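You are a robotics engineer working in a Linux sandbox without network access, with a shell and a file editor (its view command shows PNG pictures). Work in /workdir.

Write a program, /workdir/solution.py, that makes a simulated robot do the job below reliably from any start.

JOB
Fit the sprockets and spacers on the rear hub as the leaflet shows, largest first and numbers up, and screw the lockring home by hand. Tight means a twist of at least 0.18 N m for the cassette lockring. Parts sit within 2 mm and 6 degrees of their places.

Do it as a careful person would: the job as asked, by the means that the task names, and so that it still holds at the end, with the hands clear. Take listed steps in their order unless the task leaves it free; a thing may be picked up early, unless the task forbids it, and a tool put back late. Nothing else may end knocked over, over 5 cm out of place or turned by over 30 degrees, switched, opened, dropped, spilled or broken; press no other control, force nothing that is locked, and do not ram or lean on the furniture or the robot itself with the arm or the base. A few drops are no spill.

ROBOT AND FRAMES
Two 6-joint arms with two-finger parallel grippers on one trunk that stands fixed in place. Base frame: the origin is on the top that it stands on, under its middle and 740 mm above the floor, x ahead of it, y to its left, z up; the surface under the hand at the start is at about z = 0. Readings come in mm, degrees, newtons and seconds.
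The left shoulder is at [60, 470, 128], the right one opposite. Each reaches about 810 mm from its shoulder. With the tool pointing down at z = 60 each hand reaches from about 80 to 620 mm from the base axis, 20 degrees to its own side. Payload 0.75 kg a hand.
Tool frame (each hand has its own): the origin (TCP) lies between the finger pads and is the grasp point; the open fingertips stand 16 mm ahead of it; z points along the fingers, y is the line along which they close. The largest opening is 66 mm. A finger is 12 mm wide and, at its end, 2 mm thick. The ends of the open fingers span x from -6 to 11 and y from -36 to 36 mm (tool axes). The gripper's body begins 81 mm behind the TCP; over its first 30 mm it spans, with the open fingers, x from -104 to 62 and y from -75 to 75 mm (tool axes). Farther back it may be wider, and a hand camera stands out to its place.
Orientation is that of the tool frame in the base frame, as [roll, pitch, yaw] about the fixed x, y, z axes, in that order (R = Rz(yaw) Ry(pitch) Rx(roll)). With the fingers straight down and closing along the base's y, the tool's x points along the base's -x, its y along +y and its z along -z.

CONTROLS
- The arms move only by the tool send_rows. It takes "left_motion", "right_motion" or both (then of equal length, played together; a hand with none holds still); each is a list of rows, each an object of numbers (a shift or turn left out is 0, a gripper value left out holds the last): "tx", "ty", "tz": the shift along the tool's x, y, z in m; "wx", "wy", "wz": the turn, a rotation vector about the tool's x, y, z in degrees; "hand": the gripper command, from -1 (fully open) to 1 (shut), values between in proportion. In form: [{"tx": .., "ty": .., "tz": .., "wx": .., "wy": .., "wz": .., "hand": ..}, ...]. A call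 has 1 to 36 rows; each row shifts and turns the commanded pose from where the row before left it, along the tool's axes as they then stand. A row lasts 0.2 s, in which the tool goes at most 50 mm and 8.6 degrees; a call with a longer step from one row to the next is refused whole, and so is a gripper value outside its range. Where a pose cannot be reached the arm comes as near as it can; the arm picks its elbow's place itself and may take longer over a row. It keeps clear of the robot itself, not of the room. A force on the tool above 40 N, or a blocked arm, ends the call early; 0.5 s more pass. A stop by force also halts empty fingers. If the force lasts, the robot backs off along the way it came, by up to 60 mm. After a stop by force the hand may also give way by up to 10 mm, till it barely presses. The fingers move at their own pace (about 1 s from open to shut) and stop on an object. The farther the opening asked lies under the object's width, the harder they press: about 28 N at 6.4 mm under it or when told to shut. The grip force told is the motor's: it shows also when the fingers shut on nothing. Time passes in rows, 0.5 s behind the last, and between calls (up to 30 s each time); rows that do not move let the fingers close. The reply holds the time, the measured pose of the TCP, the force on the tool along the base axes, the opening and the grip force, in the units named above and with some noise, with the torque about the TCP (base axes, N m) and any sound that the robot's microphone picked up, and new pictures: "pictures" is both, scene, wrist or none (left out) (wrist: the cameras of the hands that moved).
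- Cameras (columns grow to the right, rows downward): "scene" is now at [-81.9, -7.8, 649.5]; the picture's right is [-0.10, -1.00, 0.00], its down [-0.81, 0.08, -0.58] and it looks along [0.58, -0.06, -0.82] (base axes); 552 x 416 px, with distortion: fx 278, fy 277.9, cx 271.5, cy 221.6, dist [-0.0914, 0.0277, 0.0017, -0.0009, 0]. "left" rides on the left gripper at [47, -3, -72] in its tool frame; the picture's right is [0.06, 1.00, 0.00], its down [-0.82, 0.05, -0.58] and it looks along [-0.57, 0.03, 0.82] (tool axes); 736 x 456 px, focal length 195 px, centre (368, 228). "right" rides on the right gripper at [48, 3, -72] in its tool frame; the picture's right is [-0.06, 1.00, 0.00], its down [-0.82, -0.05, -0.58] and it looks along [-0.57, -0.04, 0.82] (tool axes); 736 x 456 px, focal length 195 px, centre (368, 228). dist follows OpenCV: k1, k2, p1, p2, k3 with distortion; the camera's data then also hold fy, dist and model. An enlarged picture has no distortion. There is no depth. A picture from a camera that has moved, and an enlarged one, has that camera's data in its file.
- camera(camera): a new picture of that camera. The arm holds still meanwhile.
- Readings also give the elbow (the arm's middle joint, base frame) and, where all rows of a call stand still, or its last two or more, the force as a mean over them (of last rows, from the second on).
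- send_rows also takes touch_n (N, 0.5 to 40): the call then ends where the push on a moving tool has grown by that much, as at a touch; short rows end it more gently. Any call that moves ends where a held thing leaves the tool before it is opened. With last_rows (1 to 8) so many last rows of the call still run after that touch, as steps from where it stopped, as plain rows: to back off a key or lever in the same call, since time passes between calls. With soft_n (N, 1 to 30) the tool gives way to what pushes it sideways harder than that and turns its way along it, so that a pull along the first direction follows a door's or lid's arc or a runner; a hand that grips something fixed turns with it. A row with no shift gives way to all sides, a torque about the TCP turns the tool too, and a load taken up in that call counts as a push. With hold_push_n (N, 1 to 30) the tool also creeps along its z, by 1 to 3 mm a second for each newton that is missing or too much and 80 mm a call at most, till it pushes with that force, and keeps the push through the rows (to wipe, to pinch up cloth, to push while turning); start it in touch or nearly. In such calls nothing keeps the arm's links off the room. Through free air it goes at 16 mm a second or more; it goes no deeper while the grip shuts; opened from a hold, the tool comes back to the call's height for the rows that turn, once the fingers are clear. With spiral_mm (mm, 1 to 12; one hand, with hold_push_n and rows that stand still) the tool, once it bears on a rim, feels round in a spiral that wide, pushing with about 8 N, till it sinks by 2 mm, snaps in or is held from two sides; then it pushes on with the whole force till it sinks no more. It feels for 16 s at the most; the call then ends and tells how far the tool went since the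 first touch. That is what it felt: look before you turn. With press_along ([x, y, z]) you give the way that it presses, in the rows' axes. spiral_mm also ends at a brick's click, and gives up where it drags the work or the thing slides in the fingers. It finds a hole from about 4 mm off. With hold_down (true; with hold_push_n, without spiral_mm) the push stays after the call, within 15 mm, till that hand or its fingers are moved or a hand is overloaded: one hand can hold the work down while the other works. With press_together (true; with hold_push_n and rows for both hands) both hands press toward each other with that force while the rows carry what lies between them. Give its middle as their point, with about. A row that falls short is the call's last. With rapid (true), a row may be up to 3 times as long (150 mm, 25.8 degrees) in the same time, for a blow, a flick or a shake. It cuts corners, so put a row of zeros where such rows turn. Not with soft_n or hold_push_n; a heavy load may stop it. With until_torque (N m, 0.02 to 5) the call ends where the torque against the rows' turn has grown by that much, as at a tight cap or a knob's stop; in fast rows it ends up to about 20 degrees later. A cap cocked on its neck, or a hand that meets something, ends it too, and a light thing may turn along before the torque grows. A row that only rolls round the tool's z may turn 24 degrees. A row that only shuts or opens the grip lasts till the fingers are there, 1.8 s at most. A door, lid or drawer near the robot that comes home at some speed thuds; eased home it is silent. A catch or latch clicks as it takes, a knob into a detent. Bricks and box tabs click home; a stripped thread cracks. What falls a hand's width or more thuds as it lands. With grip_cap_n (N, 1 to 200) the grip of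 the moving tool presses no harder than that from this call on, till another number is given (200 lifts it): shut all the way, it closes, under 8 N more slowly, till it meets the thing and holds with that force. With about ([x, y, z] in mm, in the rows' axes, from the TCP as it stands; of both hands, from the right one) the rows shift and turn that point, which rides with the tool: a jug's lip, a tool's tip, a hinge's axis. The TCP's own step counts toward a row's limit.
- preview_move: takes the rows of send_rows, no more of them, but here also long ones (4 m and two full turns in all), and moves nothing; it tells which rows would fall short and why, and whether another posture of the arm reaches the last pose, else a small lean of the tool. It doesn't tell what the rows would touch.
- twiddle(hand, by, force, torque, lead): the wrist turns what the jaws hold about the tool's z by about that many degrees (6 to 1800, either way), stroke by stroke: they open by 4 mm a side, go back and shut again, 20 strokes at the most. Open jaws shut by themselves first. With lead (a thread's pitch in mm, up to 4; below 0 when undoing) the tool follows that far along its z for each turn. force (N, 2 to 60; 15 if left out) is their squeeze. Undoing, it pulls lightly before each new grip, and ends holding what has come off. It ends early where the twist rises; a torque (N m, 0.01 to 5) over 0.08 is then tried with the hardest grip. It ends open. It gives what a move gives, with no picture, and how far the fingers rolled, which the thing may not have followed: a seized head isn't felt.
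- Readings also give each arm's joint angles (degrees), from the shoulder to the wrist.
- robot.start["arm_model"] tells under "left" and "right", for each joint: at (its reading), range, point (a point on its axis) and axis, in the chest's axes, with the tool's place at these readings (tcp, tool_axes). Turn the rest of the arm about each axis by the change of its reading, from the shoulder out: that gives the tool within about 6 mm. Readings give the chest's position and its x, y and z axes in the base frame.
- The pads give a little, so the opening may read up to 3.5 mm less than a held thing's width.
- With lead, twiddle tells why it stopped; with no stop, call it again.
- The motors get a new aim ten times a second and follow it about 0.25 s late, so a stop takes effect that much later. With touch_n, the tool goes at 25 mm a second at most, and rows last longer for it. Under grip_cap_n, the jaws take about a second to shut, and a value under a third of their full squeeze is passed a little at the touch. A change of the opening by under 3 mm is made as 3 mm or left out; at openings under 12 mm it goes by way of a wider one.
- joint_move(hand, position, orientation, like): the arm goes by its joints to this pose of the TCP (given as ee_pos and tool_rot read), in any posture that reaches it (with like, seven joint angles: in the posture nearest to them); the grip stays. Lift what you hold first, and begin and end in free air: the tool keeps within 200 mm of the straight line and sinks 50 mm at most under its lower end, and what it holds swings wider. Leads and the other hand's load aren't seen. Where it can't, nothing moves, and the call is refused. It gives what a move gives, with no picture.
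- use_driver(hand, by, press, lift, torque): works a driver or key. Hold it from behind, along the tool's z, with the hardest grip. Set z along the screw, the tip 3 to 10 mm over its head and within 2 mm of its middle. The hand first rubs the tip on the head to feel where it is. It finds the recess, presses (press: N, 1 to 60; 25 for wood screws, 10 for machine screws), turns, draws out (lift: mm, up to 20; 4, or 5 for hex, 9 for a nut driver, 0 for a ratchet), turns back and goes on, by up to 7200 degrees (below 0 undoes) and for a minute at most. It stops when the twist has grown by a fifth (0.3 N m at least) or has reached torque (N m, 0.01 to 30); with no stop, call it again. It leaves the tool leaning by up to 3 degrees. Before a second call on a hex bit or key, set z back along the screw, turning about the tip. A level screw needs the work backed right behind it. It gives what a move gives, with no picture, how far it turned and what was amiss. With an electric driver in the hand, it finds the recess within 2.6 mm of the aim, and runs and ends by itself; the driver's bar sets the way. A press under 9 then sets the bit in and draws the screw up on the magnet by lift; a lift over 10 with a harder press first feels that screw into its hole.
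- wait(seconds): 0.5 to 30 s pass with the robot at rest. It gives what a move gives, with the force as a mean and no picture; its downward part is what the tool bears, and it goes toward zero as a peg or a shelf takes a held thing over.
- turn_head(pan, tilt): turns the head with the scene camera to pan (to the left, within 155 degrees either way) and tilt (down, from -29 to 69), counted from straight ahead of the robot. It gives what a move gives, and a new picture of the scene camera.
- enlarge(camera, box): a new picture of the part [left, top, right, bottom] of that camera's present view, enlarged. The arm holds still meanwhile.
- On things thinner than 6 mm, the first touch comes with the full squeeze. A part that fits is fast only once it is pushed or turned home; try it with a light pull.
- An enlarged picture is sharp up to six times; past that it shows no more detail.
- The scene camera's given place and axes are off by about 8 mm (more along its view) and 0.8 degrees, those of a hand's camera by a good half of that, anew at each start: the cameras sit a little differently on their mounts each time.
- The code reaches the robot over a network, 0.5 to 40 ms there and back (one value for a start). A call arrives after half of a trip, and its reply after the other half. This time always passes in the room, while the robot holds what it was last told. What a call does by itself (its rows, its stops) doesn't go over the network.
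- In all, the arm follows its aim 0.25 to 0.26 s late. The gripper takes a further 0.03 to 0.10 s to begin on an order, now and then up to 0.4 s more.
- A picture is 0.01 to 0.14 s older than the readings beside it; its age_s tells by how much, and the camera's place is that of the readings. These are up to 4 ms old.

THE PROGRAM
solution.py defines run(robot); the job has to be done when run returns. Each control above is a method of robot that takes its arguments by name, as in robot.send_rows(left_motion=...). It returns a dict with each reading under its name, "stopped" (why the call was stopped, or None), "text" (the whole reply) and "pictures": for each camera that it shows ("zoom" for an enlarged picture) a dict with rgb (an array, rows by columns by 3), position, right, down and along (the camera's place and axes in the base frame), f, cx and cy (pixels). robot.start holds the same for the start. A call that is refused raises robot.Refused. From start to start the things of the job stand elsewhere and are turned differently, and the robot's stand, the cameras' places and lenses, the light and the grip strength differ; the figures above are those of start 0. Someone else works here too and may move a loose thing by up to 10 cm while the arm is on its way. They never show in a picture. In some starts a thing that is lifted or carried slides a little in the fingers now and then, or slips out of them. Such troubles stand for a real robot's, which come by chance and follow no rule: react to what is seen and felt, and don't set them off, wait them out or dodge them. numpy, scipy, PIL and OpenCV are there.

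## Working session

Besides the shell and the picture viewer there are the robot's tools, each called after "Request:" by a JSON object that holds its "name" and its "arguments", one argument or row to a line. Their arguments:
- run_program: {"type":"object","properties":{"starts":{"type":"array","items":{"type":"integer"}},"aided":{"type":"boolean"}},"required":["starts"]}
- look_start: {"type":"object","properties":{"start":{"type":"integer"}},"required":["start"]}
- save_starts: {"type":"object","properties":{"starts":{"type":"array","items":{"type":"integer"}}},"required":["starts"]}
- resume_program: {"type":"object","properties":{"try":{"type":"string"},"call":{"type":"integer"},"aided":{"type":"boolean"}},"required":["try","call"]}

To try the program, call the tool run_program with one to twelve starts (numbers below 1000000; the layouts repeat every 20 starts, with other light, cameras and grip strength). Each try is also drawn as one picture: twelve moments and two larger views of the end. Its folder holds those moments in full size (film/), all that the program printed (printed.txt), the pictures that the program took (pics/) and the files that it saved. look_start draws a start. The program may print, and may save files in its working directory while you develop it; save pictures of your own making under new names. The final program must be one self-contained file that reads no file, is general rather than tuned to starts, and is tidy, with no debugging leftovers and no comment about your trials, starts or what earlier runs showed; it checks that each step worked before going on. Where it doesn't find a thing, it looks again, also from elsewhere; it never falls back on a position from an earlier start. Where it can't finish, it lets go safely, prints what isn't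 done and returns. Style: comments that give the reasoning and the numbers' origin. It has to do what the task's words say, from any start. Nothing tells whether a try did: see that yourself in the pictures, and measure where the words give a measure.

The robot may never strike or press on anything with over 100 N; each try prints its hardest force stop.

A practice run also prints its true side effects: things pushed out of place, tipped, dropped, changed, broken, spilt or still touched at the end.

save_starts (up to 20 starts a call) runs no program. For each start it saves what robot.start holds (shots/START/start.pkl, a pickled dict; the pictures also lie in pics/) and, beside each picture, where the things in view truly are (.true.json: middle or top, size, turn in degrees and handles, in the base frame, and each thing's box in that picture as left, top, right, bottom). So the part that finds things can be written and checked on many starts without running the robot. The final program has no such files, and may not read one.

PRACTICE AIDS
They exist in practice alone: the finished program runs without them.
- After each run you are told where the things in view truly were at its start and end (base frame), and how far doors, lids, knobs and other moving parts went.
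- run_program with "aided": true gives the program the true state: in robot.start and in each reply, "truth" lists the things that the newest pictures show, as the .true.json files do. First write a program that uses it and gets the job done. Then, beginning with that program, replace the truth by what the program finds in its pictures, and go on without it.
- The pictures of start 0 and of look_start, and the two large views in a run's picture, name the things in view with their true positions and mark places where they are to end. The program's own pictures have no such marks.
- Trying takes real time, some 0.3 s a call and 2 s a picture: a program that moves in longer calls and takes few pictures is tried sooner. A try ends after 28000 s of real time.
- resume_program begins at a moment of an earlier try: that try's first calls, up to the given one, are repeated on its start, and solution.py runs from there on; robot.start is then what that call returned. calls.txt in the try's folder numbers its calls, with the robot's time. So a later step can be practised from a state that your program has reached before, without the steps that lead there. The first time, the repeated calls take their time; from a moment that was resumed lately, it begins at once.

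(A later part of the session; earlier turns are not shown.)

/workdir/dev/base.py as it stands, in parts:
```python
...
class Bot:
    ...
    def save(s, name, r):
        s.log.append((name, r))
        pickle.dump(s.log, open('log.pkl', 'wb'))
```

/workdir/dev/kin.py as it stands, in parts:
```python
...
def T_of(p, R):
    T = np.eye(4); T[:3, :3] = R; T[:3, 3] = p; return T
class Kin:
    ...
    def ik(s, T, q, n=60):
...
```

```bash
cd /workdir && python3 -c "
import pickle,numpy as np
from PIL import Image
W=Image.new('RGB',(400*5,260*8))
for i in range(20):
    s=pickle.load(open(f'shots/{i}/start.pkl','rb'))
    for k,h in enumerate(('left','right')):
        p=s['pictures'][h]
        j=2*i+k
        W.paste(Image.fromarray(p['rgb'][:260,168:568]),(400*(j%5),260*(j//5)))
    P=s['pictures']
    print(i,[(P[c]['f'],P[c]['cx'],P[c]['cy'],P[c].get('dist') is not None) for c in P], P['scene']['position'], s['left_tool_rot'],s['left_ee_pos'][2],s['left_force'])
W.save('/tmp/a.png')
"
```

```text
0 [(278.0, 271.5, 221.6, True), (195.2, 368.0, 228.0, False), (195.2, 368.0, 228.0, False)] [-81.9  -7.8 649.5] [179.2, -0.4, 179.8] 296.5 [0.9, -0.6, 0.0]
1 [(274.8, 271.5, 221.6, True), (195.2, 368.0, 228.0, False), (195.2, 368.0, 228.0, False)] [-78.1  -3.3 653.8] [179.4, -0.5, 179.9] 267.8 [0.0, -0.9, -0.2]
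2 [(264.9, 271.5, 221.6, True), (195.2, 368.0, 228.0, False), (195.2, 368.0, 228.0, False)] [-81.7   9.7 649.9] [179.3, -0.5, 179.7] 266.7 [-1.0, 0.3, -0.5]
3 [(262.8, 271.5, 221.6, True), (195.2, 368.0, 228.0, False), (195.2, 368.0, 228.0, False)] [-95.1   6.4 636.6] [179.2, -0.4, 179.7] 295.4 [-0.1, -0.3, -0.8]
4 [(248.3, 271.5, 221.6, True), (195.2, 368.0, 228.0, False), (195.2, 368.0, 228.0, False)] [-100.8    7.9  632.4] [179.2, -0.4, 179.8] 297.1 [0.2, 0.0, -1.2]
5 [(252.4, 271.5, 221.6, True), (195.2, 368.0, 228.0, False), (195.2, 368.0, 228.0, False)] [-80.2 -14.6 652.7] [179.2, -0.7, 179.7] 266.1 [0.3, -0.5, 0.6]
6 [(262.3, 271.5, 221.6, True), (195.2, 368.0, 228.0, False), (195.2, 368.0, 228.0, False)] [-75.6  14.7 658.8] [179.4, -0.5, 179.9] 288.2 [0.8, 0.2, -0.8]
7 [(257.6, 271.5, 221.6, True), (195.2, 368.0, 228.0, False), (195.2, 368.0, 228.0, False)] [-99.5 -10.9 633.7] [179.3, -0.5, 179.7] 266.6 [-0.8, -0.2, 0.6]
8 [(276.3, 271.5, 221.6, True), (195.2, 368.0, 228.0, False), (195.2, 368.0, 228.0, False)] [-93.9  10.2 638. ] [179.3, -0.5, 179.8] 303.9 [0.4, 0.1, -0.5]
9 [(311.4, 271.5, 221.6, True), (195.2, 368.0, 228.0, False), (195.2, 368.0, 228.0, False)] [-92.5  -6.4 638.8] [179.3, -0.5, 179.8] 266.7 [0.1, -0.2, 0.7]
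10 [(292.3, 271.5, 221.6, True), (195.2, 368.0, 228.0, False), (195.2, 368.0, 228.0, False)] [-94.7   7.  637. ] [179.3, -0.4, 179.7] 294.2 [0.1, -0.4, 1.1]
11 [(281.2, 271.5, 221.6, True), (195.2, 368.0, 228.0, False), (195.2, 368.0, 228.0, False)] [-79.9  16.7 653.5] [179.4, -0.7, 179.8] 267.5 [0.3, 0.2, 0.0]
12 [(245.6, 271.5, 221.6, True), (195.2, 368.0, 228.0, False), (195.2, 368.0, 228.0, False)] [-83.3   6.2 640.9] [179.4, -0.6, 179.8] 266.8 [-0.2, -0.3, -0.2]
13 [(317.3, 271.5, 221.6, True), (195.2, 368.0, 228.0, False), (195.2, 368.0, 228.0, False)] [-91.1   0.8 639.7] [179.1, -0.5, 179.7] 266.0 [-0.3, -0.3, 0.0]
14 [(271.9, 271.5, 221.6, True), (195.2, 368.0, 228.0, False), (195.2, 368.0, 228.0, False)] [-89.7   3.9 641.1] [179.3, -0.4, 179.8] 267.2 [0.1, 0.0, 0.7]
15 [(241.2, 271.5, 221.6, True), (195.2, 368.0, 228.0, False), (195.2, 368.0, 228.0, False)] [-80.5  14.3 652.3] [179.2, -0.4, 179.7] 292.2 [-0.5, -1.1, 0.3]
16 [(242.5, 271.5, 221.6, True), (195.2, 368.0, 228.0, False), (195.2, 368.0, 228.0, False)] [-92.5   7.  638.8] [179.3, -0.5, 179.7] 266.8 [0.4, 0.0, 0.4]
17 [(291.7, 271.5, 221.6, True), (195.2, 368.0, 228.0, False), (195.2, 368.0, 228.0, False)] [-98.5 -11.4 634.5] [179.3, -0.5, 179.7] 266.9 [-0.5, -0.3, 0.2]
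18 [(314.5, 271.5, 221.6, True), (195.2, 368.0, 228.0, False), (195.2, 368.0, 228.0, False)] [-92.   -7.7 639.3] [179.1, -0.5, 179.7] 266.3 [-0.4, 0.6, 0.4]
19 [(253.2, 271.5, 221.6, True), (195.2, 368.0, 228.0, False), (195.2, 368.0, 228.0, False)] [-90.6  -2.5 640.2] [179.2, -0.4, 179.7] 266.5 [-0.3, 0.2, -1.1]
```

View /tmp/a.png

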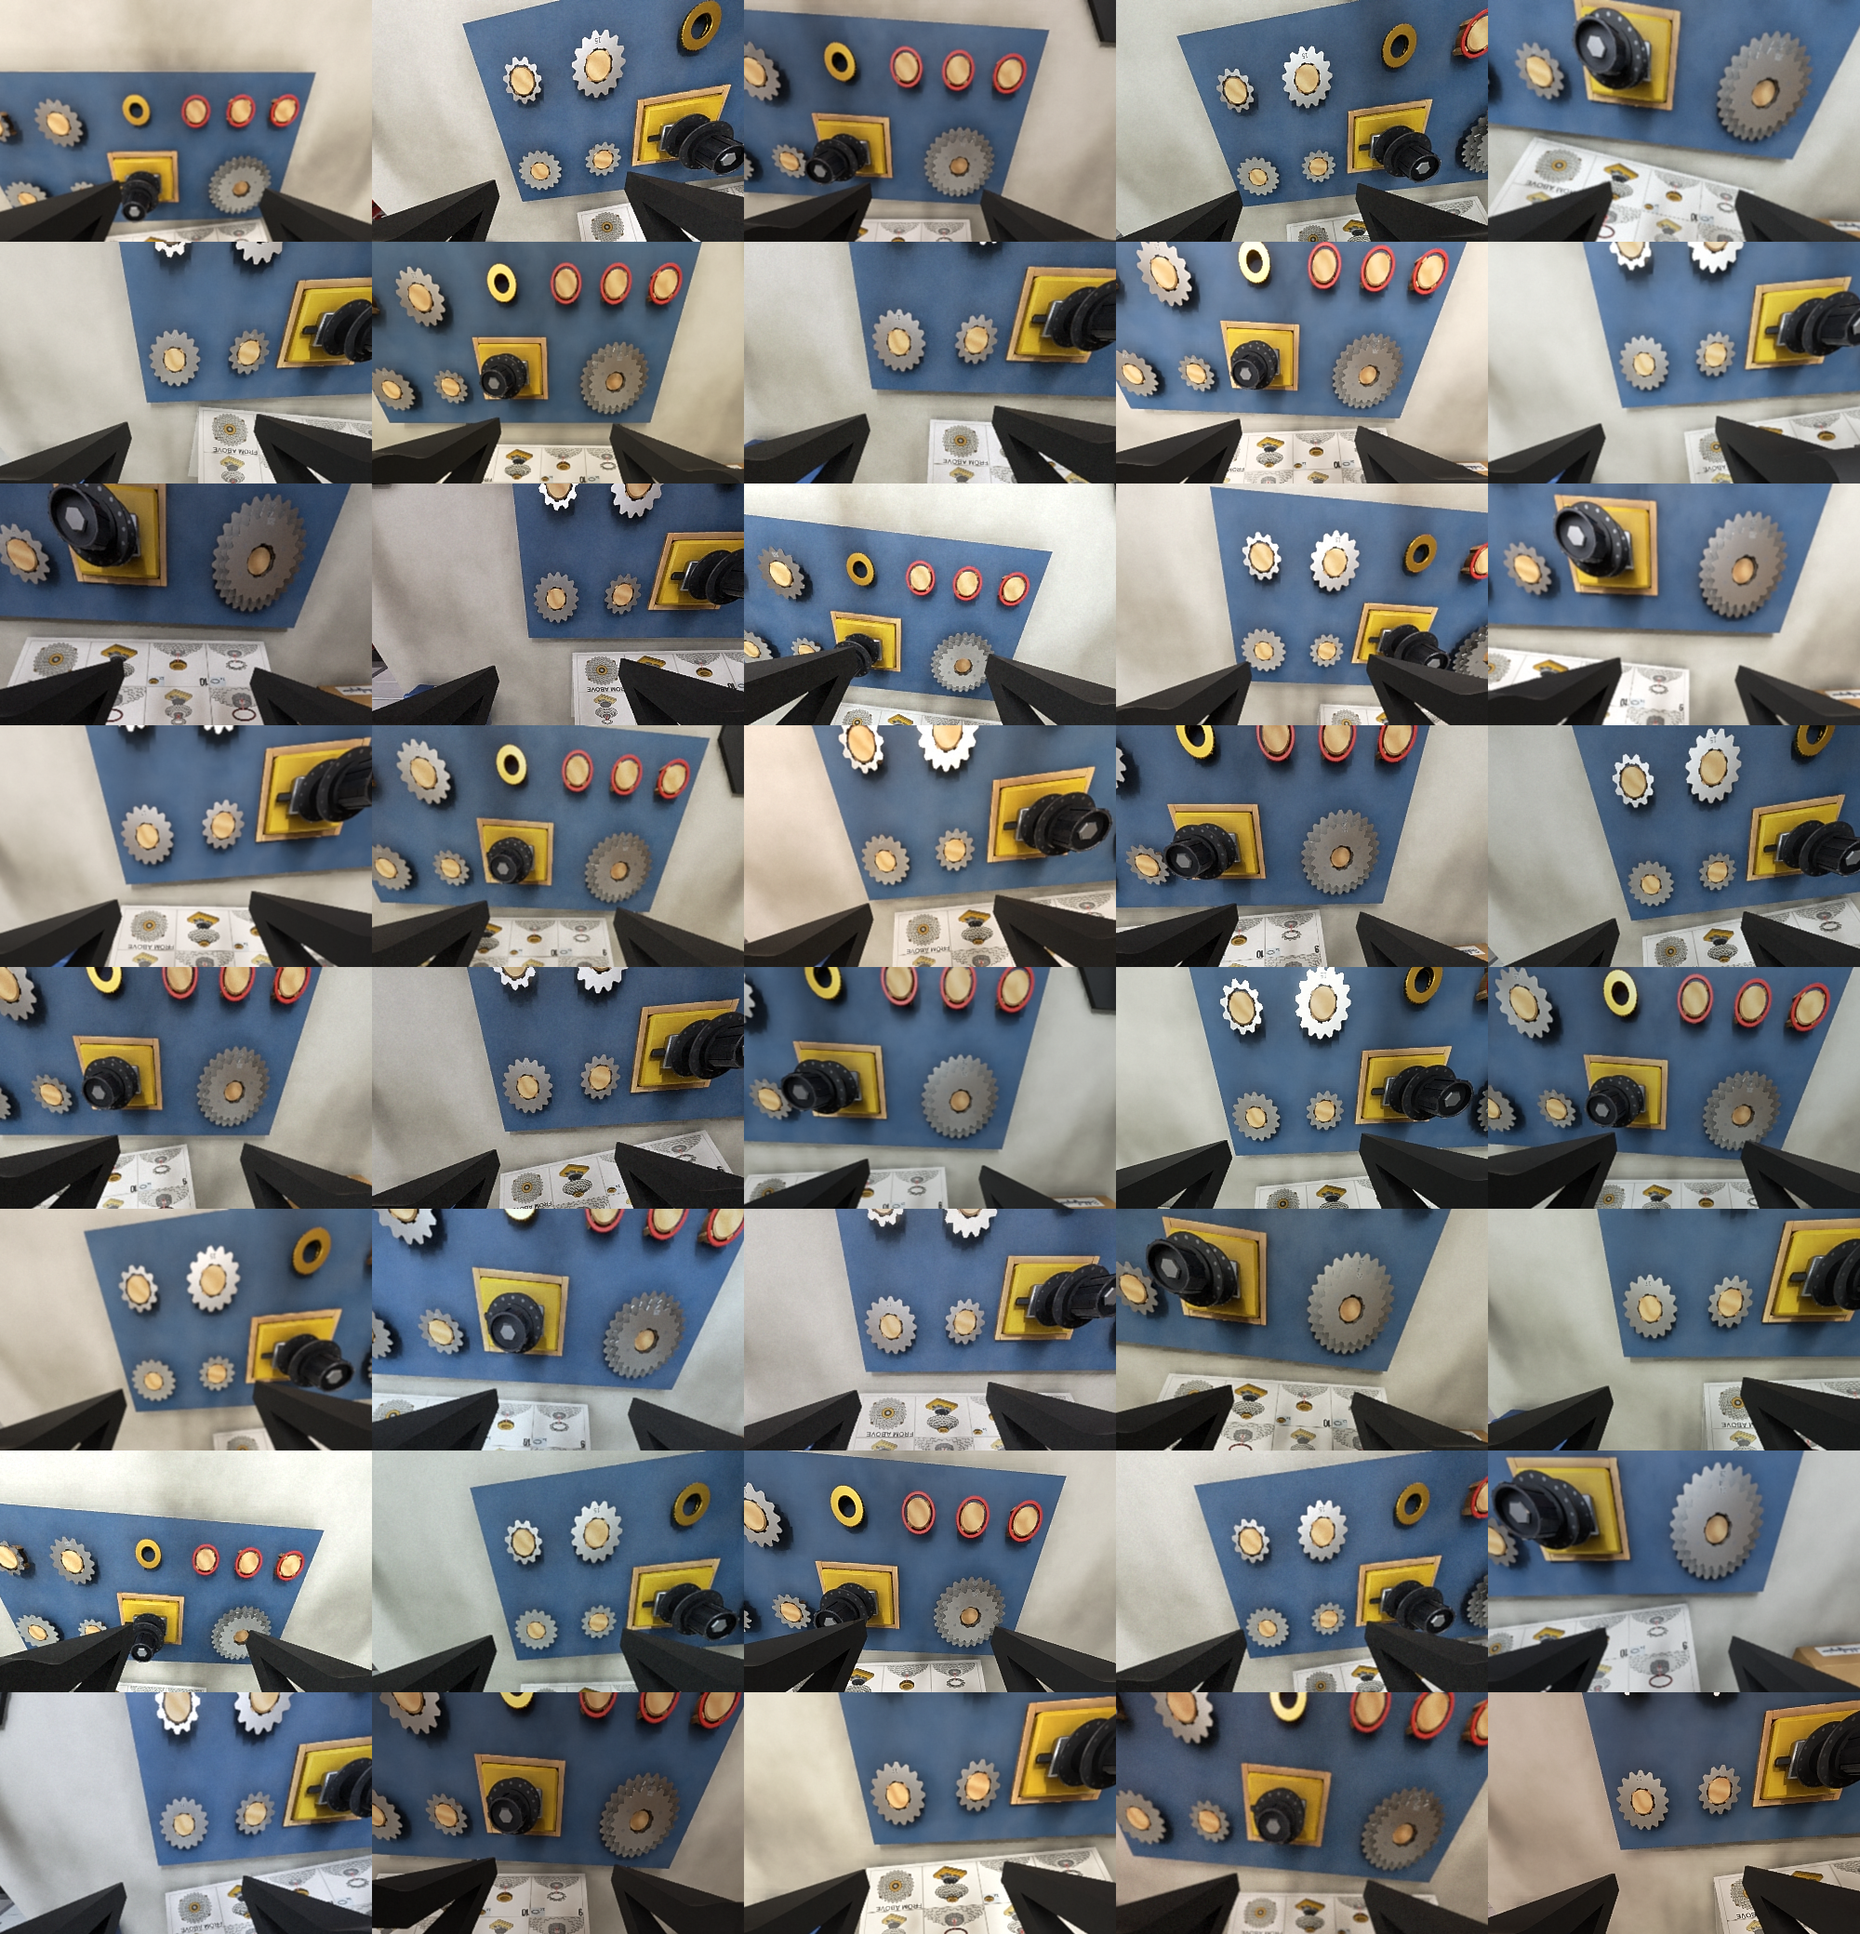

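```bash
cd /workdir && cat > dev/base.py <<'EOF'
import numpy as np, cv2, pickle, time
from scipy.spatial.transform import Rotation as Rot
np.set_printoptions(precision=2, suppress=True, linewidth=160)

def rot_of(rpy):
    return Rot.from_euler('xyz', rpy, degrees=True).as_matrix()
def down(yaw=0.0, lean=0.0):
    # fingers down, camera on the robot's side for yaw 0; lean>0: fingers point away
    return Rot.from_euler('z', yaw, degrees=True).as_matrix() @ Rot.from_euler('y', -lean, degrees=True).as_matrix() @ np.diag([-1.0, 1.0, -1.0])
def proj(pic, P):
    d = np.array(P, float) - pic['position']
    z = d @ pic['along']
    return np.array([pic['cx'] + pic['f'] * (d @ pic['right']) / z, pic['cy'] + pic['f'] * (d @ pic['down']) / z])

class Bot:
    def __init__(s, robot):
        s.r = robot; s.last = robot.start; s.log = [('start', {}, robot.start)]
        s.cmd = {h: s.pose(h) for h in ('left', 'right')}
    def pose(s, h):
        return np.array(s.last[h + '_ee_pos'], float), rot_of(s.last[h + '_tool_rot'])
    def call(s, name, **k):
        r = getattr(s.r, name)(**k)
        if 'left_ee_pos' in r: s.last = r
        else: r = {**{a: v for a, v in s.last.items() if a not in ('truth', 'pictures')}, **r}
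        s.log.append((name, k, dict(r, cmd=dict(s.cmd))))
        return r
    def rows(s, h, p, R, step=40., turn=8., n=None):
        p0, R0 = s.cmd[h]
        rv = Rot.from_matrix(R0.T @ R).as_rotvec(degrees=True)
        if n is None:
            n = int(max(1, np.ceil(np.linalg.norm(p - p0) / step), np.ceil(np.linalg.norm(rv) / turn)))
        out = []
        for i in range(n):
            Ri = R0 @ Rot.from_rotvec(rv * i / n, degrees=True).as_matrix()
            t = Ri.T @ (p - p0) / n / 1000
            out.append(dict(tx=t[0], ty=t[1], tz=t[2], wx=rv[0] / n, wy=rv[1] / n, wz=rv[2] / n))
        s.cmd[h] = (p, R)
        return out
    def go(s, h, p, R, hand=None, step=40., still=0, **k):
        rows = s.rows(h, np.array(p, float), R, step) + [{}] * still
        if hand is not None: rows[0]['hand'] = hand
        while rows:
            r = s.call('send_rows', **{h + '_motion': rows[:36]}, **k); rows = rows[36:]
        q, Q = s.pose(h)
        if r['stopped'] or np.linalg.norm(q - p) > 15: print(h, 'go', np.array(p, float), 'err', q - p, r['stopped'])
        return r
    def save(s):
        pickle.dump(s.log, open('log.pkl', 'wb'))
EOF
cat > dev/e3.py <<'EOF'
def run(robot):
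    b = Bot(robot)
    T = {t['name']: np.array(t['centre']) for t in robot.start['truth']}
    B = T['cassette work board'] * [1, 1, 0]
    rng = np.random.default_rng(0)
    def shot(h, P=None, half=100):
        r = b.call('camera', camera=h)
        if P is not None:
            c = proj(r['pictures'][h], P)
            c = np.clip(c, [half, half*.62], [736-half, 456-half*.62])
            b.call('enlarge', camera=h, box=[c[0]-half,c[1]-half*.62,c[0]+half,c[1]+half*.62])
    try:
        b.go('right', [250, -330, 250], down())
        b.go('left', [250, 330, 250], down())
        b.call('camera', camera='scene')
        for h, sg in (('left', 1), ('right', -1)):
            if h == 'left':
                P = [([45,175,54],[0,0,70],-30,0,140),([45,175,54],[-20,20,70],-50,25,140),([45,175,54],[0,0,80],30,-20,140),([45,175,54],[-30,20,40],-30,45,140),
                 ([-80,157,50],[0,0,45],0,0,70),([-80,157,50],[0,0,35],-50,40,70),([-80,89,50],[0,0,45],-60,15,70),
                 ([-82,0,40],[0,0,45],-20,0,70),([-82,0,40],[0,0,40],-60,50,70),([-82,0,40],[20,-30,60],-60,-20,70),
                 ([-82,0,40],[0,0,160],-60,0,70),
                 ([30,0,145],[0,0,45],-60,0,100),([30,0,145],[25,-35,45],-60,-15,100),([30,0,145],[0,0,40],-60,30,100),([30,0,145],[0,0,40],-20,30,100),([30,0,145],[0,0,40],-100,30,100),
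                 ([30,0,145],[-10,15,25],-60,55,100),([30,0,145],[0,0,40],30,10,100),([30,0,100],[-35,50,60],-60,50,130),([-30,100,100],[0,0,130],-40,0,None)]
            else:
                P = [([60,-215,50],[0,0,45],0,0,100),([60,-215,50],[0,0,45],40,35,100),([60,-215,50],[25,25,45],40,-25,100),
                 ([-65,-210,50],[0,0,45],0,0,75),([-65,-210,50],[0,0,30],60,55,75),([-65,-210,50],[20,30,45],60,-25,75),
                 ([-65,-115,50],[0,0,45],0,0,90),([-65,-115,50],[0,0,40],60,35,90),([-65,-115,50],[20,30,45],60,-20,90),
                 ([55,-110,50],[0,0,45],20,0,80),([55,-110,50],[0,0,40],50,35,80),([55,-110,50],[-30,-30,160],50,30,80),
                 ([30,0,145],[0,0,40],60,35,100),([30,0,145],[0,0,40],20,35,100),([30,0,145],[0,0,40],100,35,100),([30,0,145],[-10,-15,25],60,55,100),([-30,-100,100],[0,0,130],40,0,None)]
            for c, d, yaw, lean, half in P:
                b.go(h, B + c + d, down(yaw, lean), still=2)
                shot(h, None if half is None else B + c, half)
            # hysteresis about one pose
            p0 = B + [-40, sg * 120, 130]
            for i in range(14):
                d = rng.normal(size=3); d *= 25 / np.linalg.norm(d)
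                b.go(h, p0 + d, Rot.from_rotvec(rng.normal(size=3) * 0.06).as_matrix() @ down(-sg * 55, 15), still=0)
                b.go(h, p0, down(-sg * 55, 15), still=3, step=10)
                shot(h)
            for g in (-1, -0.5, 0, 0.5, 0.8, 1):
                b.go(h, p0, down(-sg * 55, 15), hand=g, still=6)
                b.call('camera', camera=h)
                b.call('enlarge', camera=h, box=[248, 140, 488, 289])
            b.go(h, [250, sg * 330, 250], down(), hand=-1)
    finally:
        b.save()
EOF
cat dev/base.py dev/e3.py > solution.py
```

```text
(no output)
```

Request:
{"name": "run_program", "arguments": {
  "starts": [2,9],
  "aided": true
}}

```text
start 2: the program ran to its end; ended at 179 s after 234 calls; force stops 0; side effects: none; picture: runs/006_start2/film.png
truly, at the start (base frame, mm): sprocket cluster middle [285.0, 195.0, 54.0], turned -90.0 degrees; spacer ring middle [160.0, 245.0, 50.0], turned -90.0 degrees; seventeen-tooth sprocket middle [300.0, -195.0, 49.0], turned -90.0 degrees; spacer ring middle [160.0, 177.0, 50.0], turned -90.0 degrees; fifteen-tooth sprocket middle [175.0, -95.0, 49.0], turned -90.0 degrees; spacer ring middle [160.0, 109.0, 50.0], turned -90.0 degrees; thirteen-tooth sprocket middle [295.0, -90.0, 49.0], turned -90.0 degrees; collared sprocket middle [175.0, -190.0, 51.0], turned -90.0 degrees; cassette lockring middle [158.0, 20.0, 37.0], turned -90.0 degrees; rear hub middle [270.0, 20.0, 92.0], turned -90.0 degrees; cassette leaflet middle [515.0, 39.0, 133.0], turned -98.0 degrees; cassette work board middle [240.0, 20.0, 26.0], turned -90.0 degrees
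truly, at the end (base frame, mm): sprocket cluster middle [286.0, 195.0, 54.0], turned -86.0 degrees; spacer ring middle [160.0, 245.0, 50.0], turned -90.0 degrees; seventeen-tooth sprocket middle [300.0, -195.0, 49.0], turned -90.0 degrees; spacer ring middle [160.0, 177.0, 50.0], turned -90.0 degrees; fifteen-tooth sprocket middle [175.0, -95.0, 49.0], turned -90.0 degrees; spacer ring middle [160.0, 109.0, 50.0], turned -90.0 degrees; thirteen-tooth sprocket middle [295.0, -90.0, 49.0], turned -90.0 degrees; collared sprocket middle [175.0, -190.0, 51.0], turned -90.0 degrees; cassette lockring middle [158.0, 20.0, 37.0], turned -90.0 degrees; rear hub middle [271.0, 21.0, 92.0], turned -90.0 degrees; cassette work board middle [240.0, 20.0, 26.0], turned -90.0 degrees; cassette leaflet middle [515.0, 39.0, 133.0], turned -98.0 degrees; abrasives box middle [560.0, 505.0, 35.0], turned -86.0 degrees; garage door second panel middle [734.0, 449.0, 45.0], turned to -0.0 degrees (shut -150.0, open 150.0)
truly, parts that move: garage door second panel turns from -150 (shut) to 150 (open) degrees: -0 at the start, -0 to -0 on the way, -0 at the end
. 185.] err [-93.9 -70.9  -4.4] None
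right go [270.  20. 185.] err [-91.7 -70.7  -5. ] None
right go [270.  20. 185.] err [-94.1 -64.8  -6.4] None
right go [260.   5. 170.] err [-100.7  -50.8   -1.4] None
right go [210. -80. 230.] err [-142.2  -23.1  -28.4] None
right go [179.24 -89.76 139.44] err [-141.24   43.06    7.36] None
right go [ 200. -100.  130.] err [-159.9   41.5  -10.1] None
right go [195.67 -76.26 123.47] err [-142.27   36.06    1.13] None
right go [ 200. -100.  130.] err [-157.6   42.2  -13.7] None
right go [ 202.73 -109.94  107.23] err [-155.73   57.14   -2.43] None
right go [ 200. -100.  130.] err [-157.7   39.4  -17.2] None
right go [ 197.05 -119.27  145.66] err [-167.25   41.07  -23.96] None
right go [ 200. -100.  130.] err [-158.5   41.8   -4.1] None
right go [176.12 -95.9  123.83] err [-134.22   51.3     2.67] None
right go [ 200. -100.  130.] err [-158.3   41.8  -12.7] None
right go [ 209.89 -110.81  150.25] err [-165.69   29.91  -22.25] None
right go [ 200. -100.  130.] err [-158.8   39.    -9. ] None
right go [217.02 -81.76 131.63] err [-151.22   22.76   -8.73] None
right go [ 200. -100.  130.] err [-157.9   42.1   -6.4] None
right go [177.11 -95.84 120.85] err [-138.11   45.64    5.05] None
right go [ 200. -100.  130.] err [-156.1   37.5  -12.5] None
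right go [206.54 -75.87 129.75] err [-141.54   24.37   -7.15] None
right go [ 200. -100.  130.] err [-154.7   35.2   -9.5] None
right go [177.99 -88.57 133.16] err [-139.49   40.87    0.74] None
right go [ 200. -100.  130.] err [-156.9   38.2  -13.2] None
right go [ 204.07 -104.57  105.76] err [-154.77   47.67   -4.76] None
right go [ 200. -100.  130.] err [-155.8   38.3  -13.5] None
right go [191.99 -97.68 106.43] err [-147.59   51.08    1.87] None
right go [ 200. -100.  130.] err [-154.9   39.2  -12.8] None
right go [ 206.12 -102.16  105.86] err [-160.82   44.86   -7.56] None
right go [ 200. -100.  130.] err [-156.3   39.5  -13. ] None
right go [ 193.05 -103.1   153.81] err [-153.35   28.2   -18.91] None
right go [ 200. -100.  130.] err [-156.1   37.1   -4.7] None
right go [ 200. -100.  130.] err [-156.    36.9   -5.1] None
right go [ 200. -100.  130.] err [-156.6   37.    -5.7] None
right go [ 200. -100.  130.] err [-156.3   37.    -6.1] None
right go [ 200. -100.  130.] err [-156.2   36.6   -6.3] None
right go [ 200. -100.  130.] err [-156.2   36.5   -6.5] None
right go [ 200. -100.  130.] err [-155.9   36.8   -6.6] None
right go [ 250. -330.  250.] err [-288.2   90.9 -130.5] None

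start 9: the program ran to its end; ended at 182 s after 234 calls; force stops 0; side effects: none; picture: runs/006_start9/film.png
truly, at the start (base frame, mm): sprocket cluster middle [335.0, 195.0, 54.0], turned -90.0 degrees; spacer ring middle [210.0, 245.0, 50.0], turned -90.0 degrees; seventeen-tooth sprocket middle [350.0, -195.0, 49.0], turned -90.0 degrees; spacer ring middle [210.0, 177.0, 50.0], turned -90.0 degrees; fifteen-tooth sprocket middle [225.0, -95.0, 49.0], turned -90.0 degrees; spacer ring middle [210.0, 109.0, 50.0], turned -90.0 degrees; thirteen-tooth sprocket middle [345.0, -90.0, 49.0], turned -90.0 degrees; collared sprocket middle [225.0, -190.0, 51.0], turned -90.0 degrees; cassette lockring middle [208.0, 20.0, 37.0], turned -90.0 degrees; rear hub middle [320.0, 20.0, 92.0], turned -90.0 degrees; cassette work board middle [290.0, 20.0, 26.0], turned -90.0 degrees; cassette leaflet middle [554.0, -27.0, 133.0], turned -85.0 degrees
truly, at the end (base frame, mm): sprocket cluster middle [335.0, 195.0, 54.0], turned -90.0 degrees; spacer ring middle [210.0, 245.0, 50.0], turned -90.0 degrees; seventeen-tooth sprocket middle [350.0, -195.0, 49.0], turned -90.0 degrees; spacer ring middle [210.0, 177.0, 50.0], turned -90.0 degrees; fifteen-tooth sprocket middle [225.0, -95.0, 49.0], turned -90.0 degrees; spacer ring middle [210.0, 109.0, 50.0], turned -90.0 degrees; thirteen-tooth sprocket middle [345.0, -90.0, 49.0], turned -90.0 degrees; collared sprocket middle [225.0, -190.0, 51.0], turned -90.0 degrees; cassette lockring middle [208.0, 20.0, 37.0], turned -90.0 degrees; cassette leaflet middle [559.0, -22.0, 133.0], turned -87.0 degrees; spares tin middle [610.0, -465.0, 28.0], turned -96.0 degrees; rear hub middle [320.0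, 20.0, 92.0], turned -90.0 degrees; abrasives box middle [610.0, 505.0, 35.0], turned -86.0 degrees; garage door second panel middle [784.0, 450.0, 45.0], turned to -0.0 degrees (shut -150.0, open 150.0); cassette work board middle [290.0, 20.0, 26.0], turned -90.0 degrees
truly, parts that move: garage door second panel turns from -150 (shut) to 150 (open) degrees: -0 at the start, -0 to -0 on the way, -0 at the end
] err [-100.8 -120.7   61.4] None
right go [320.  20. 185.] err [ -99.  -121.4   55.9] None
right go [320.  20. 185.] err [-101.4 -121.3   64. ] None
right go [310.   5. 170.] err [ -93.1 -117.2   57.1] None
right go [260. -80. 230.] err [ -24.3 -145.4   17.5] None
right go [229.24 -89.76 139.44] err [ -39.34 -129.84   24.76] None
right go [ 250. -100.  130.] err [ -42.  -113.8   20.6] None
right go [245.67 -76.26 123.47] err [ -55.87 -121.24   31.23] None
right go [ 250. -100.  130.] err [ -38.8 -112.5   23.7] None
right go [ 252.73 -109.94  107.23] err [ -42.53 -101.76   24.27] None
right go [ 250. -100.  130.] err [ -40.3 -112.7   19. ] None
right go [ 247.05 -119.27  145.66] err [ -27.15 -113.53    7.84] None
right go [ 250. -100.  130.] err [ -41.4 -113.1   21.2] None
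right go [226.12 -95.9  123.83] err [ -39.02 -125.2    22.77] None
right go [ 250. -100.  130.] err [ -43.2 -113.1   19.5] None
right go [ 259.89 -110.81  150.25] err [ -32.69 -112.29   12.45] None
right go [ 250. -100.  130.] err [ -39.8 -111.8   21.1] None
right go [267.02 -81.76 131.63] err [ -55.92 -109.54   29.17] None
right go [ 250. -100.  130.] err [ -39.1 -110.8   19.8] None
right go [227.11 -95.84 120.85] err [ -41.21 -122.56   25.05] None
right go [ 250. -100.  130.] err [ -43.2 -113.7   19. ] None
right go [256.54 -75.87 129.75] err [ -54.64 -118.33   28.75] None
right go [ 250. -100.  130.] err [ -40.8 -109.9   19.4] None
right go [227.99 -88.57 133.16] err [ -37.99 -128.13   24.64] None
right go [ 250. -100.  130.] err [ -44.4 -112.7   20.8] None
right go [ 254.07 -104.57  105.76] err [ -46.17 -100.03   24.24] None
right go [ 250. -100.  130.] err [ -43.4 -112.7   17. ] None
right go [241.99 -97.68 106.43] err [ -47.39 -110.92   24.67] None
right go [ 250. -100.  130.] err [ -43.4 -115.3   20.4] None
right go [ 256.12 -102.16  105.86] err [ -51.82 -103.24   22.74] None
right go [ 250. -100.  130.] err [ -40.  -111.7   19.6] None
right go [ 243.05 -103.1   153.81] err [ -33.35 -123.5    11.99] None
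right go [ 250. -100.  130.] err [ -41.2 -113.6   24. ] None
right go [ 250. -100.  130.] err [ -41.4 -113.7   23.7] None
right go [ 250. -100.  130.] err [ -41.6 -113.5   22.4] None
right go [ 250. -100.  130.] err [ -41.9 -113.    22.3] None
right go [ 250. -100.  130.] err [ -42.  -113.1   22.2] None
right go [ 250. -100.  130.] err [ -42.3 -112.7   22. ] None
right go [ 250. -100.  130.] err [ -42.2 -113.    21.9] None
right go [ 250. -330.  250.] err [108.9 -90.3 -90.8] None
```

```bash
cd /workdir && cat > /tmp/an.py <<'EOF'
import sys; sys.path.insert(0,'/workdir/dev')
from kin import *; from base import *
for run in ('006_start2','006_start9'):
  L=pickle.load(open(f'/workdir/runs/{run}/log.pkl','rb'))
  K={h:Kin(L[0][2],h) for h in ('left','right')}
  done=set()
  for i,(n,k,r) in enumerate(L):
    if n!='send_rows': continue
    h='left' if 'left_motion' in k else 'right'
    if h in done: continue
    p,R=r['cmd'][h]; q=np.radians(np.array(r[h+'_joint angles'])[[0,1,3,4,5,6]])
    qc,e=K[h].ik(T_of(p,R),q)
    err=np.array(r[h+'_ee_pos'])-p
    if run[-1]=='2' or np.linalg.norm(err)>12: print(i,h,r['clock'],len(k[h+'_motion']),'q',np.degrees(q).round(0),'dq',np.degrees(qc-q),round(e,1),'err',err.round(1))
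    if np.linalg.norm(err)>25:
        done.add(h); print('\n'.join(l for l in r['text'].split('\n') if not l.startswith(('left_','right_','chest','head','clock'))))
EOF
python3 /tmp/an.py | cut -c1-250
```

```text
1 right 1.4 4 q [ 37. -23. 108.   0.  94.  37.] dq [-0.33 -0.45  0.53 -0.17 -0.04 -0.48] 0.0 err [0.9 2.7 1.5]
2 left 3.3 7 q [ 37. -23. 108.   0.  94.  36.] dq [-0.29 -0.42  0.39 -0.07  0.37 -0.14] 0.0 err [ 2.1 -3.3  0.4]
4 left 5.2 7 q [ 50.   2. 108.   0.  70.  21.] dq [ 0.33  0.79 -0.79 -0.08  0.06 -0.03] 0.0 err [-1.4  3.7  1.3]
7 left 6.9 6 q [ 52. -17. 132.  -1.  40.   2.] dq [ 0.16 -0.01 -0.19 -0.09  0.07  0.09] 0.0 err [ 0.2  0.5 -0.8]
10 left 10.3 14 q [ 40.   5. 104.  19.  78.  65.] dq [-0.01  0.64 -0.63 -0.07  0.27  0.39] 0.0 err [-1.5  0.9  1.3]
13 left 13.4 13 q [ 68. -16. 147. -70.  28.  96.] dq [ 0.21 -0.23  0.11  0.67 -0.15 -0.77] 0.0 err [1.9 0.1 0.3]
16 left 15.7 9 q [ 72.  -4. 121.  -1.  63.  72.] dq [-0.64  0.63 -0.58  0.95  0.46 -0.61] 0.0 err [-1.2  1.2  0.5]
19 left 18.3 10 q [ 85. -17. 148. -58.  26.  82.] dq [ 0.19 -0.18 -0.08  1.21 -0.1  -0.95] 0.0 err [ 1.7 -0.1  0. ]
22 left 20.0 6 q [ 77.  -0. 119.  -7.  48.  21.] dq [-0.28  0.52 -0.73  1.23  0.42 -0.8 ] 0.0 err [0.8 2.6 0.2]
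25 left 22.1 8 q [78. 23. 85. -1. 72. 57.] dq [-0.08  0.52 -0.76  0.64  0.37  0.26] 0.0 err [0.6 2.3 0.7]
28 left 24.7 10 q [ 86.   9. 125. -92.  21. 110.] dq [ 0.04 -0.95  0.27  0.43 -0.88 -0.33] 0.0 err [ 2.8 -0.3 -4.7]
31 left 27.5 11 q [ 74.  47.  43.   4. 109.  15.] dq [-0.15  0.12  0.02  0.63 -0.02 -0.03] 0.0 err [0.5 0.2 1.1]
34 left 29.1 5 q [78. 22. 67. -0. 93. 17.] dq [-0.07 -0.97  0.12  0.41 -0.29  0.28] 0.0 err [ 1.1 -0.2 -7.5]
37 left 30.6 5 q [65. 29. 56. -0. 95.  5.] dq [-0.    0.35 -0.27  0.4   0.18 -0.05] 0.0 err [0.7 1.2 1.9]
40 left 31.7 4 q [ 65.  48.  20.   0. 118.   5.] dq [-0.9   2.63  0.    0.87  0.33 -0.72] 33.1 err [-13.1  14.7   5. ]
43 left 33.9 8 q [ 67.   3. 105.  -8.  36.  13.] dq [ -1.15   5.75 -12.54   4.18  13.16  -4.53] 0.0 err [-11.2  15.9 -12.2]
46 left 35.8 7 q [ 76.   8.  97. -33.  55.  72.] dq [ -1.9    7.3  -13.73   6.7   10.78  -9.92] 0.0 err [-12.7  18.5  -5.7]
49 left 38.9 13 q [ 57.   5. 101.  28.  47. -59.] dq [ -0.05   7.79 -14.13  -4.74  12.79   7.67] 0.0 err [-13.8  19.2  -5.8]
52 left 41.1 8 q [ 70.  -3. 129.  46. -12. -41.] dq [ -1.43   1.64  -9.08  88.88   2.4  -89.36] 0.0 err [-11.   13.1  -9.3]
55 left 44.7 15 q [ 70.  19.  74. 168. -81. -78.] dq [ -1.56  11.27 -19.16   1.91 -15.27  -3.94] 0.0 err [-13.9  17.3  -4.5]
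58 left 48.2 15 q [ 72.  -8. 136.  67. -11. -61.] dq [ -1.99   1.16  -9.68  79.75  -2.76 -80.63] 0.0 err [-10.2  12.1 -14.9]
61 left 49.0 9 q [ 72.  -9. 136.  80. -10. -74.] dq [ -4.78  12.85 -51.12  95.2  -81.52 -79.73] 24.8 err [ 13.1 -33.2 -88.4]
left hand out of reach, approached as far as the arm can: row 1 (row 1: the arm can't take that pose from this posture; short by 10.0 mm and 6.0 degrees)
left joints allow a turn about the tool's z of: [100.0, -250.0]
124 right 100.2 8 q [ 49.   6. 109.   0.  66.  48.] dq [ 0.28  0.49 -0.51 -0.16 -0.26  0.32] 0.0 err [-1.4 -3.   1.3]
127 right 102.6 9 q [ 53.  -9. 135. -22.  22.  31.] dq [-0.1  -0.7   0.38  1.08 -0.5  -1.09] 0.0 err [ 1.6 -0.2 -2. ]
130 right 105.1 10 q [47. 29. 78.  3. 98.  7.] dq [-0.14  0.25 -0.04  0.01  0.06 -0.12] 0.0 err [-0.6  0.3  2. ]
133 right 107.2 8 q [ 67.  -4. 122.   0.  63.  67.] dq [ 0.47 -0.74  0.19 -0.05 -0.04  0.3 ] 0.0 err [ 2.5 -0.3 -2.3]
136 right 110.3 12 q [  77.  -20.  161. -138.   20.  149.] dq [-0.23  0.3   0.48 -0.75  0.15  0.9 ] 0.0 err [-0.3  2.8  3.6]
139 right 111.6 12 q [ 74. -20. 155. -82.  11.  91.] dq [ -9.32  37.62 -58.73  83.89  80.46 -86.49] 0.0 err [-18.4 -29.5 -17.8]
right hand out of reach, approached as far as the arm can: row 2 (row 2: the arm can't take that pose from this posture; short by 3.0 mm and 6.0 degrees)
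right joints allow a turn about the tool's z of: [80.0, -270.0]
40 left 32.4 4 q [ 60.  49.  20.  -0. 115.  -0.] dq [-0.3   3.26  0.   -0.02  2.6  -0.31] 49.7 err [-18.9  26.1   2.3]
left hand out of reach, approached as far as the arm can: row 1 (row 1: the arm is stretched; short by 10.0 mm and 4.0 degrees)
left joints allow a turn about the tool's z of: [170.0, -170.0]
139 right 111.4 12 q [ 64. -17. 151. -78.   7.  90.] dq [ -4.47  38.32 -61.43  77.42  86.56 -90.45] 0.0 err [-20.3 -31.  -14.5]
right hand out of reach, approached as far as the arm can: row 1 (row 1: the arm can't take that pose from this posture; short by 4.0 mm and 7.0 degrees)
right joints allow a turn about the tool's z of: [90.0, -270.0]
```

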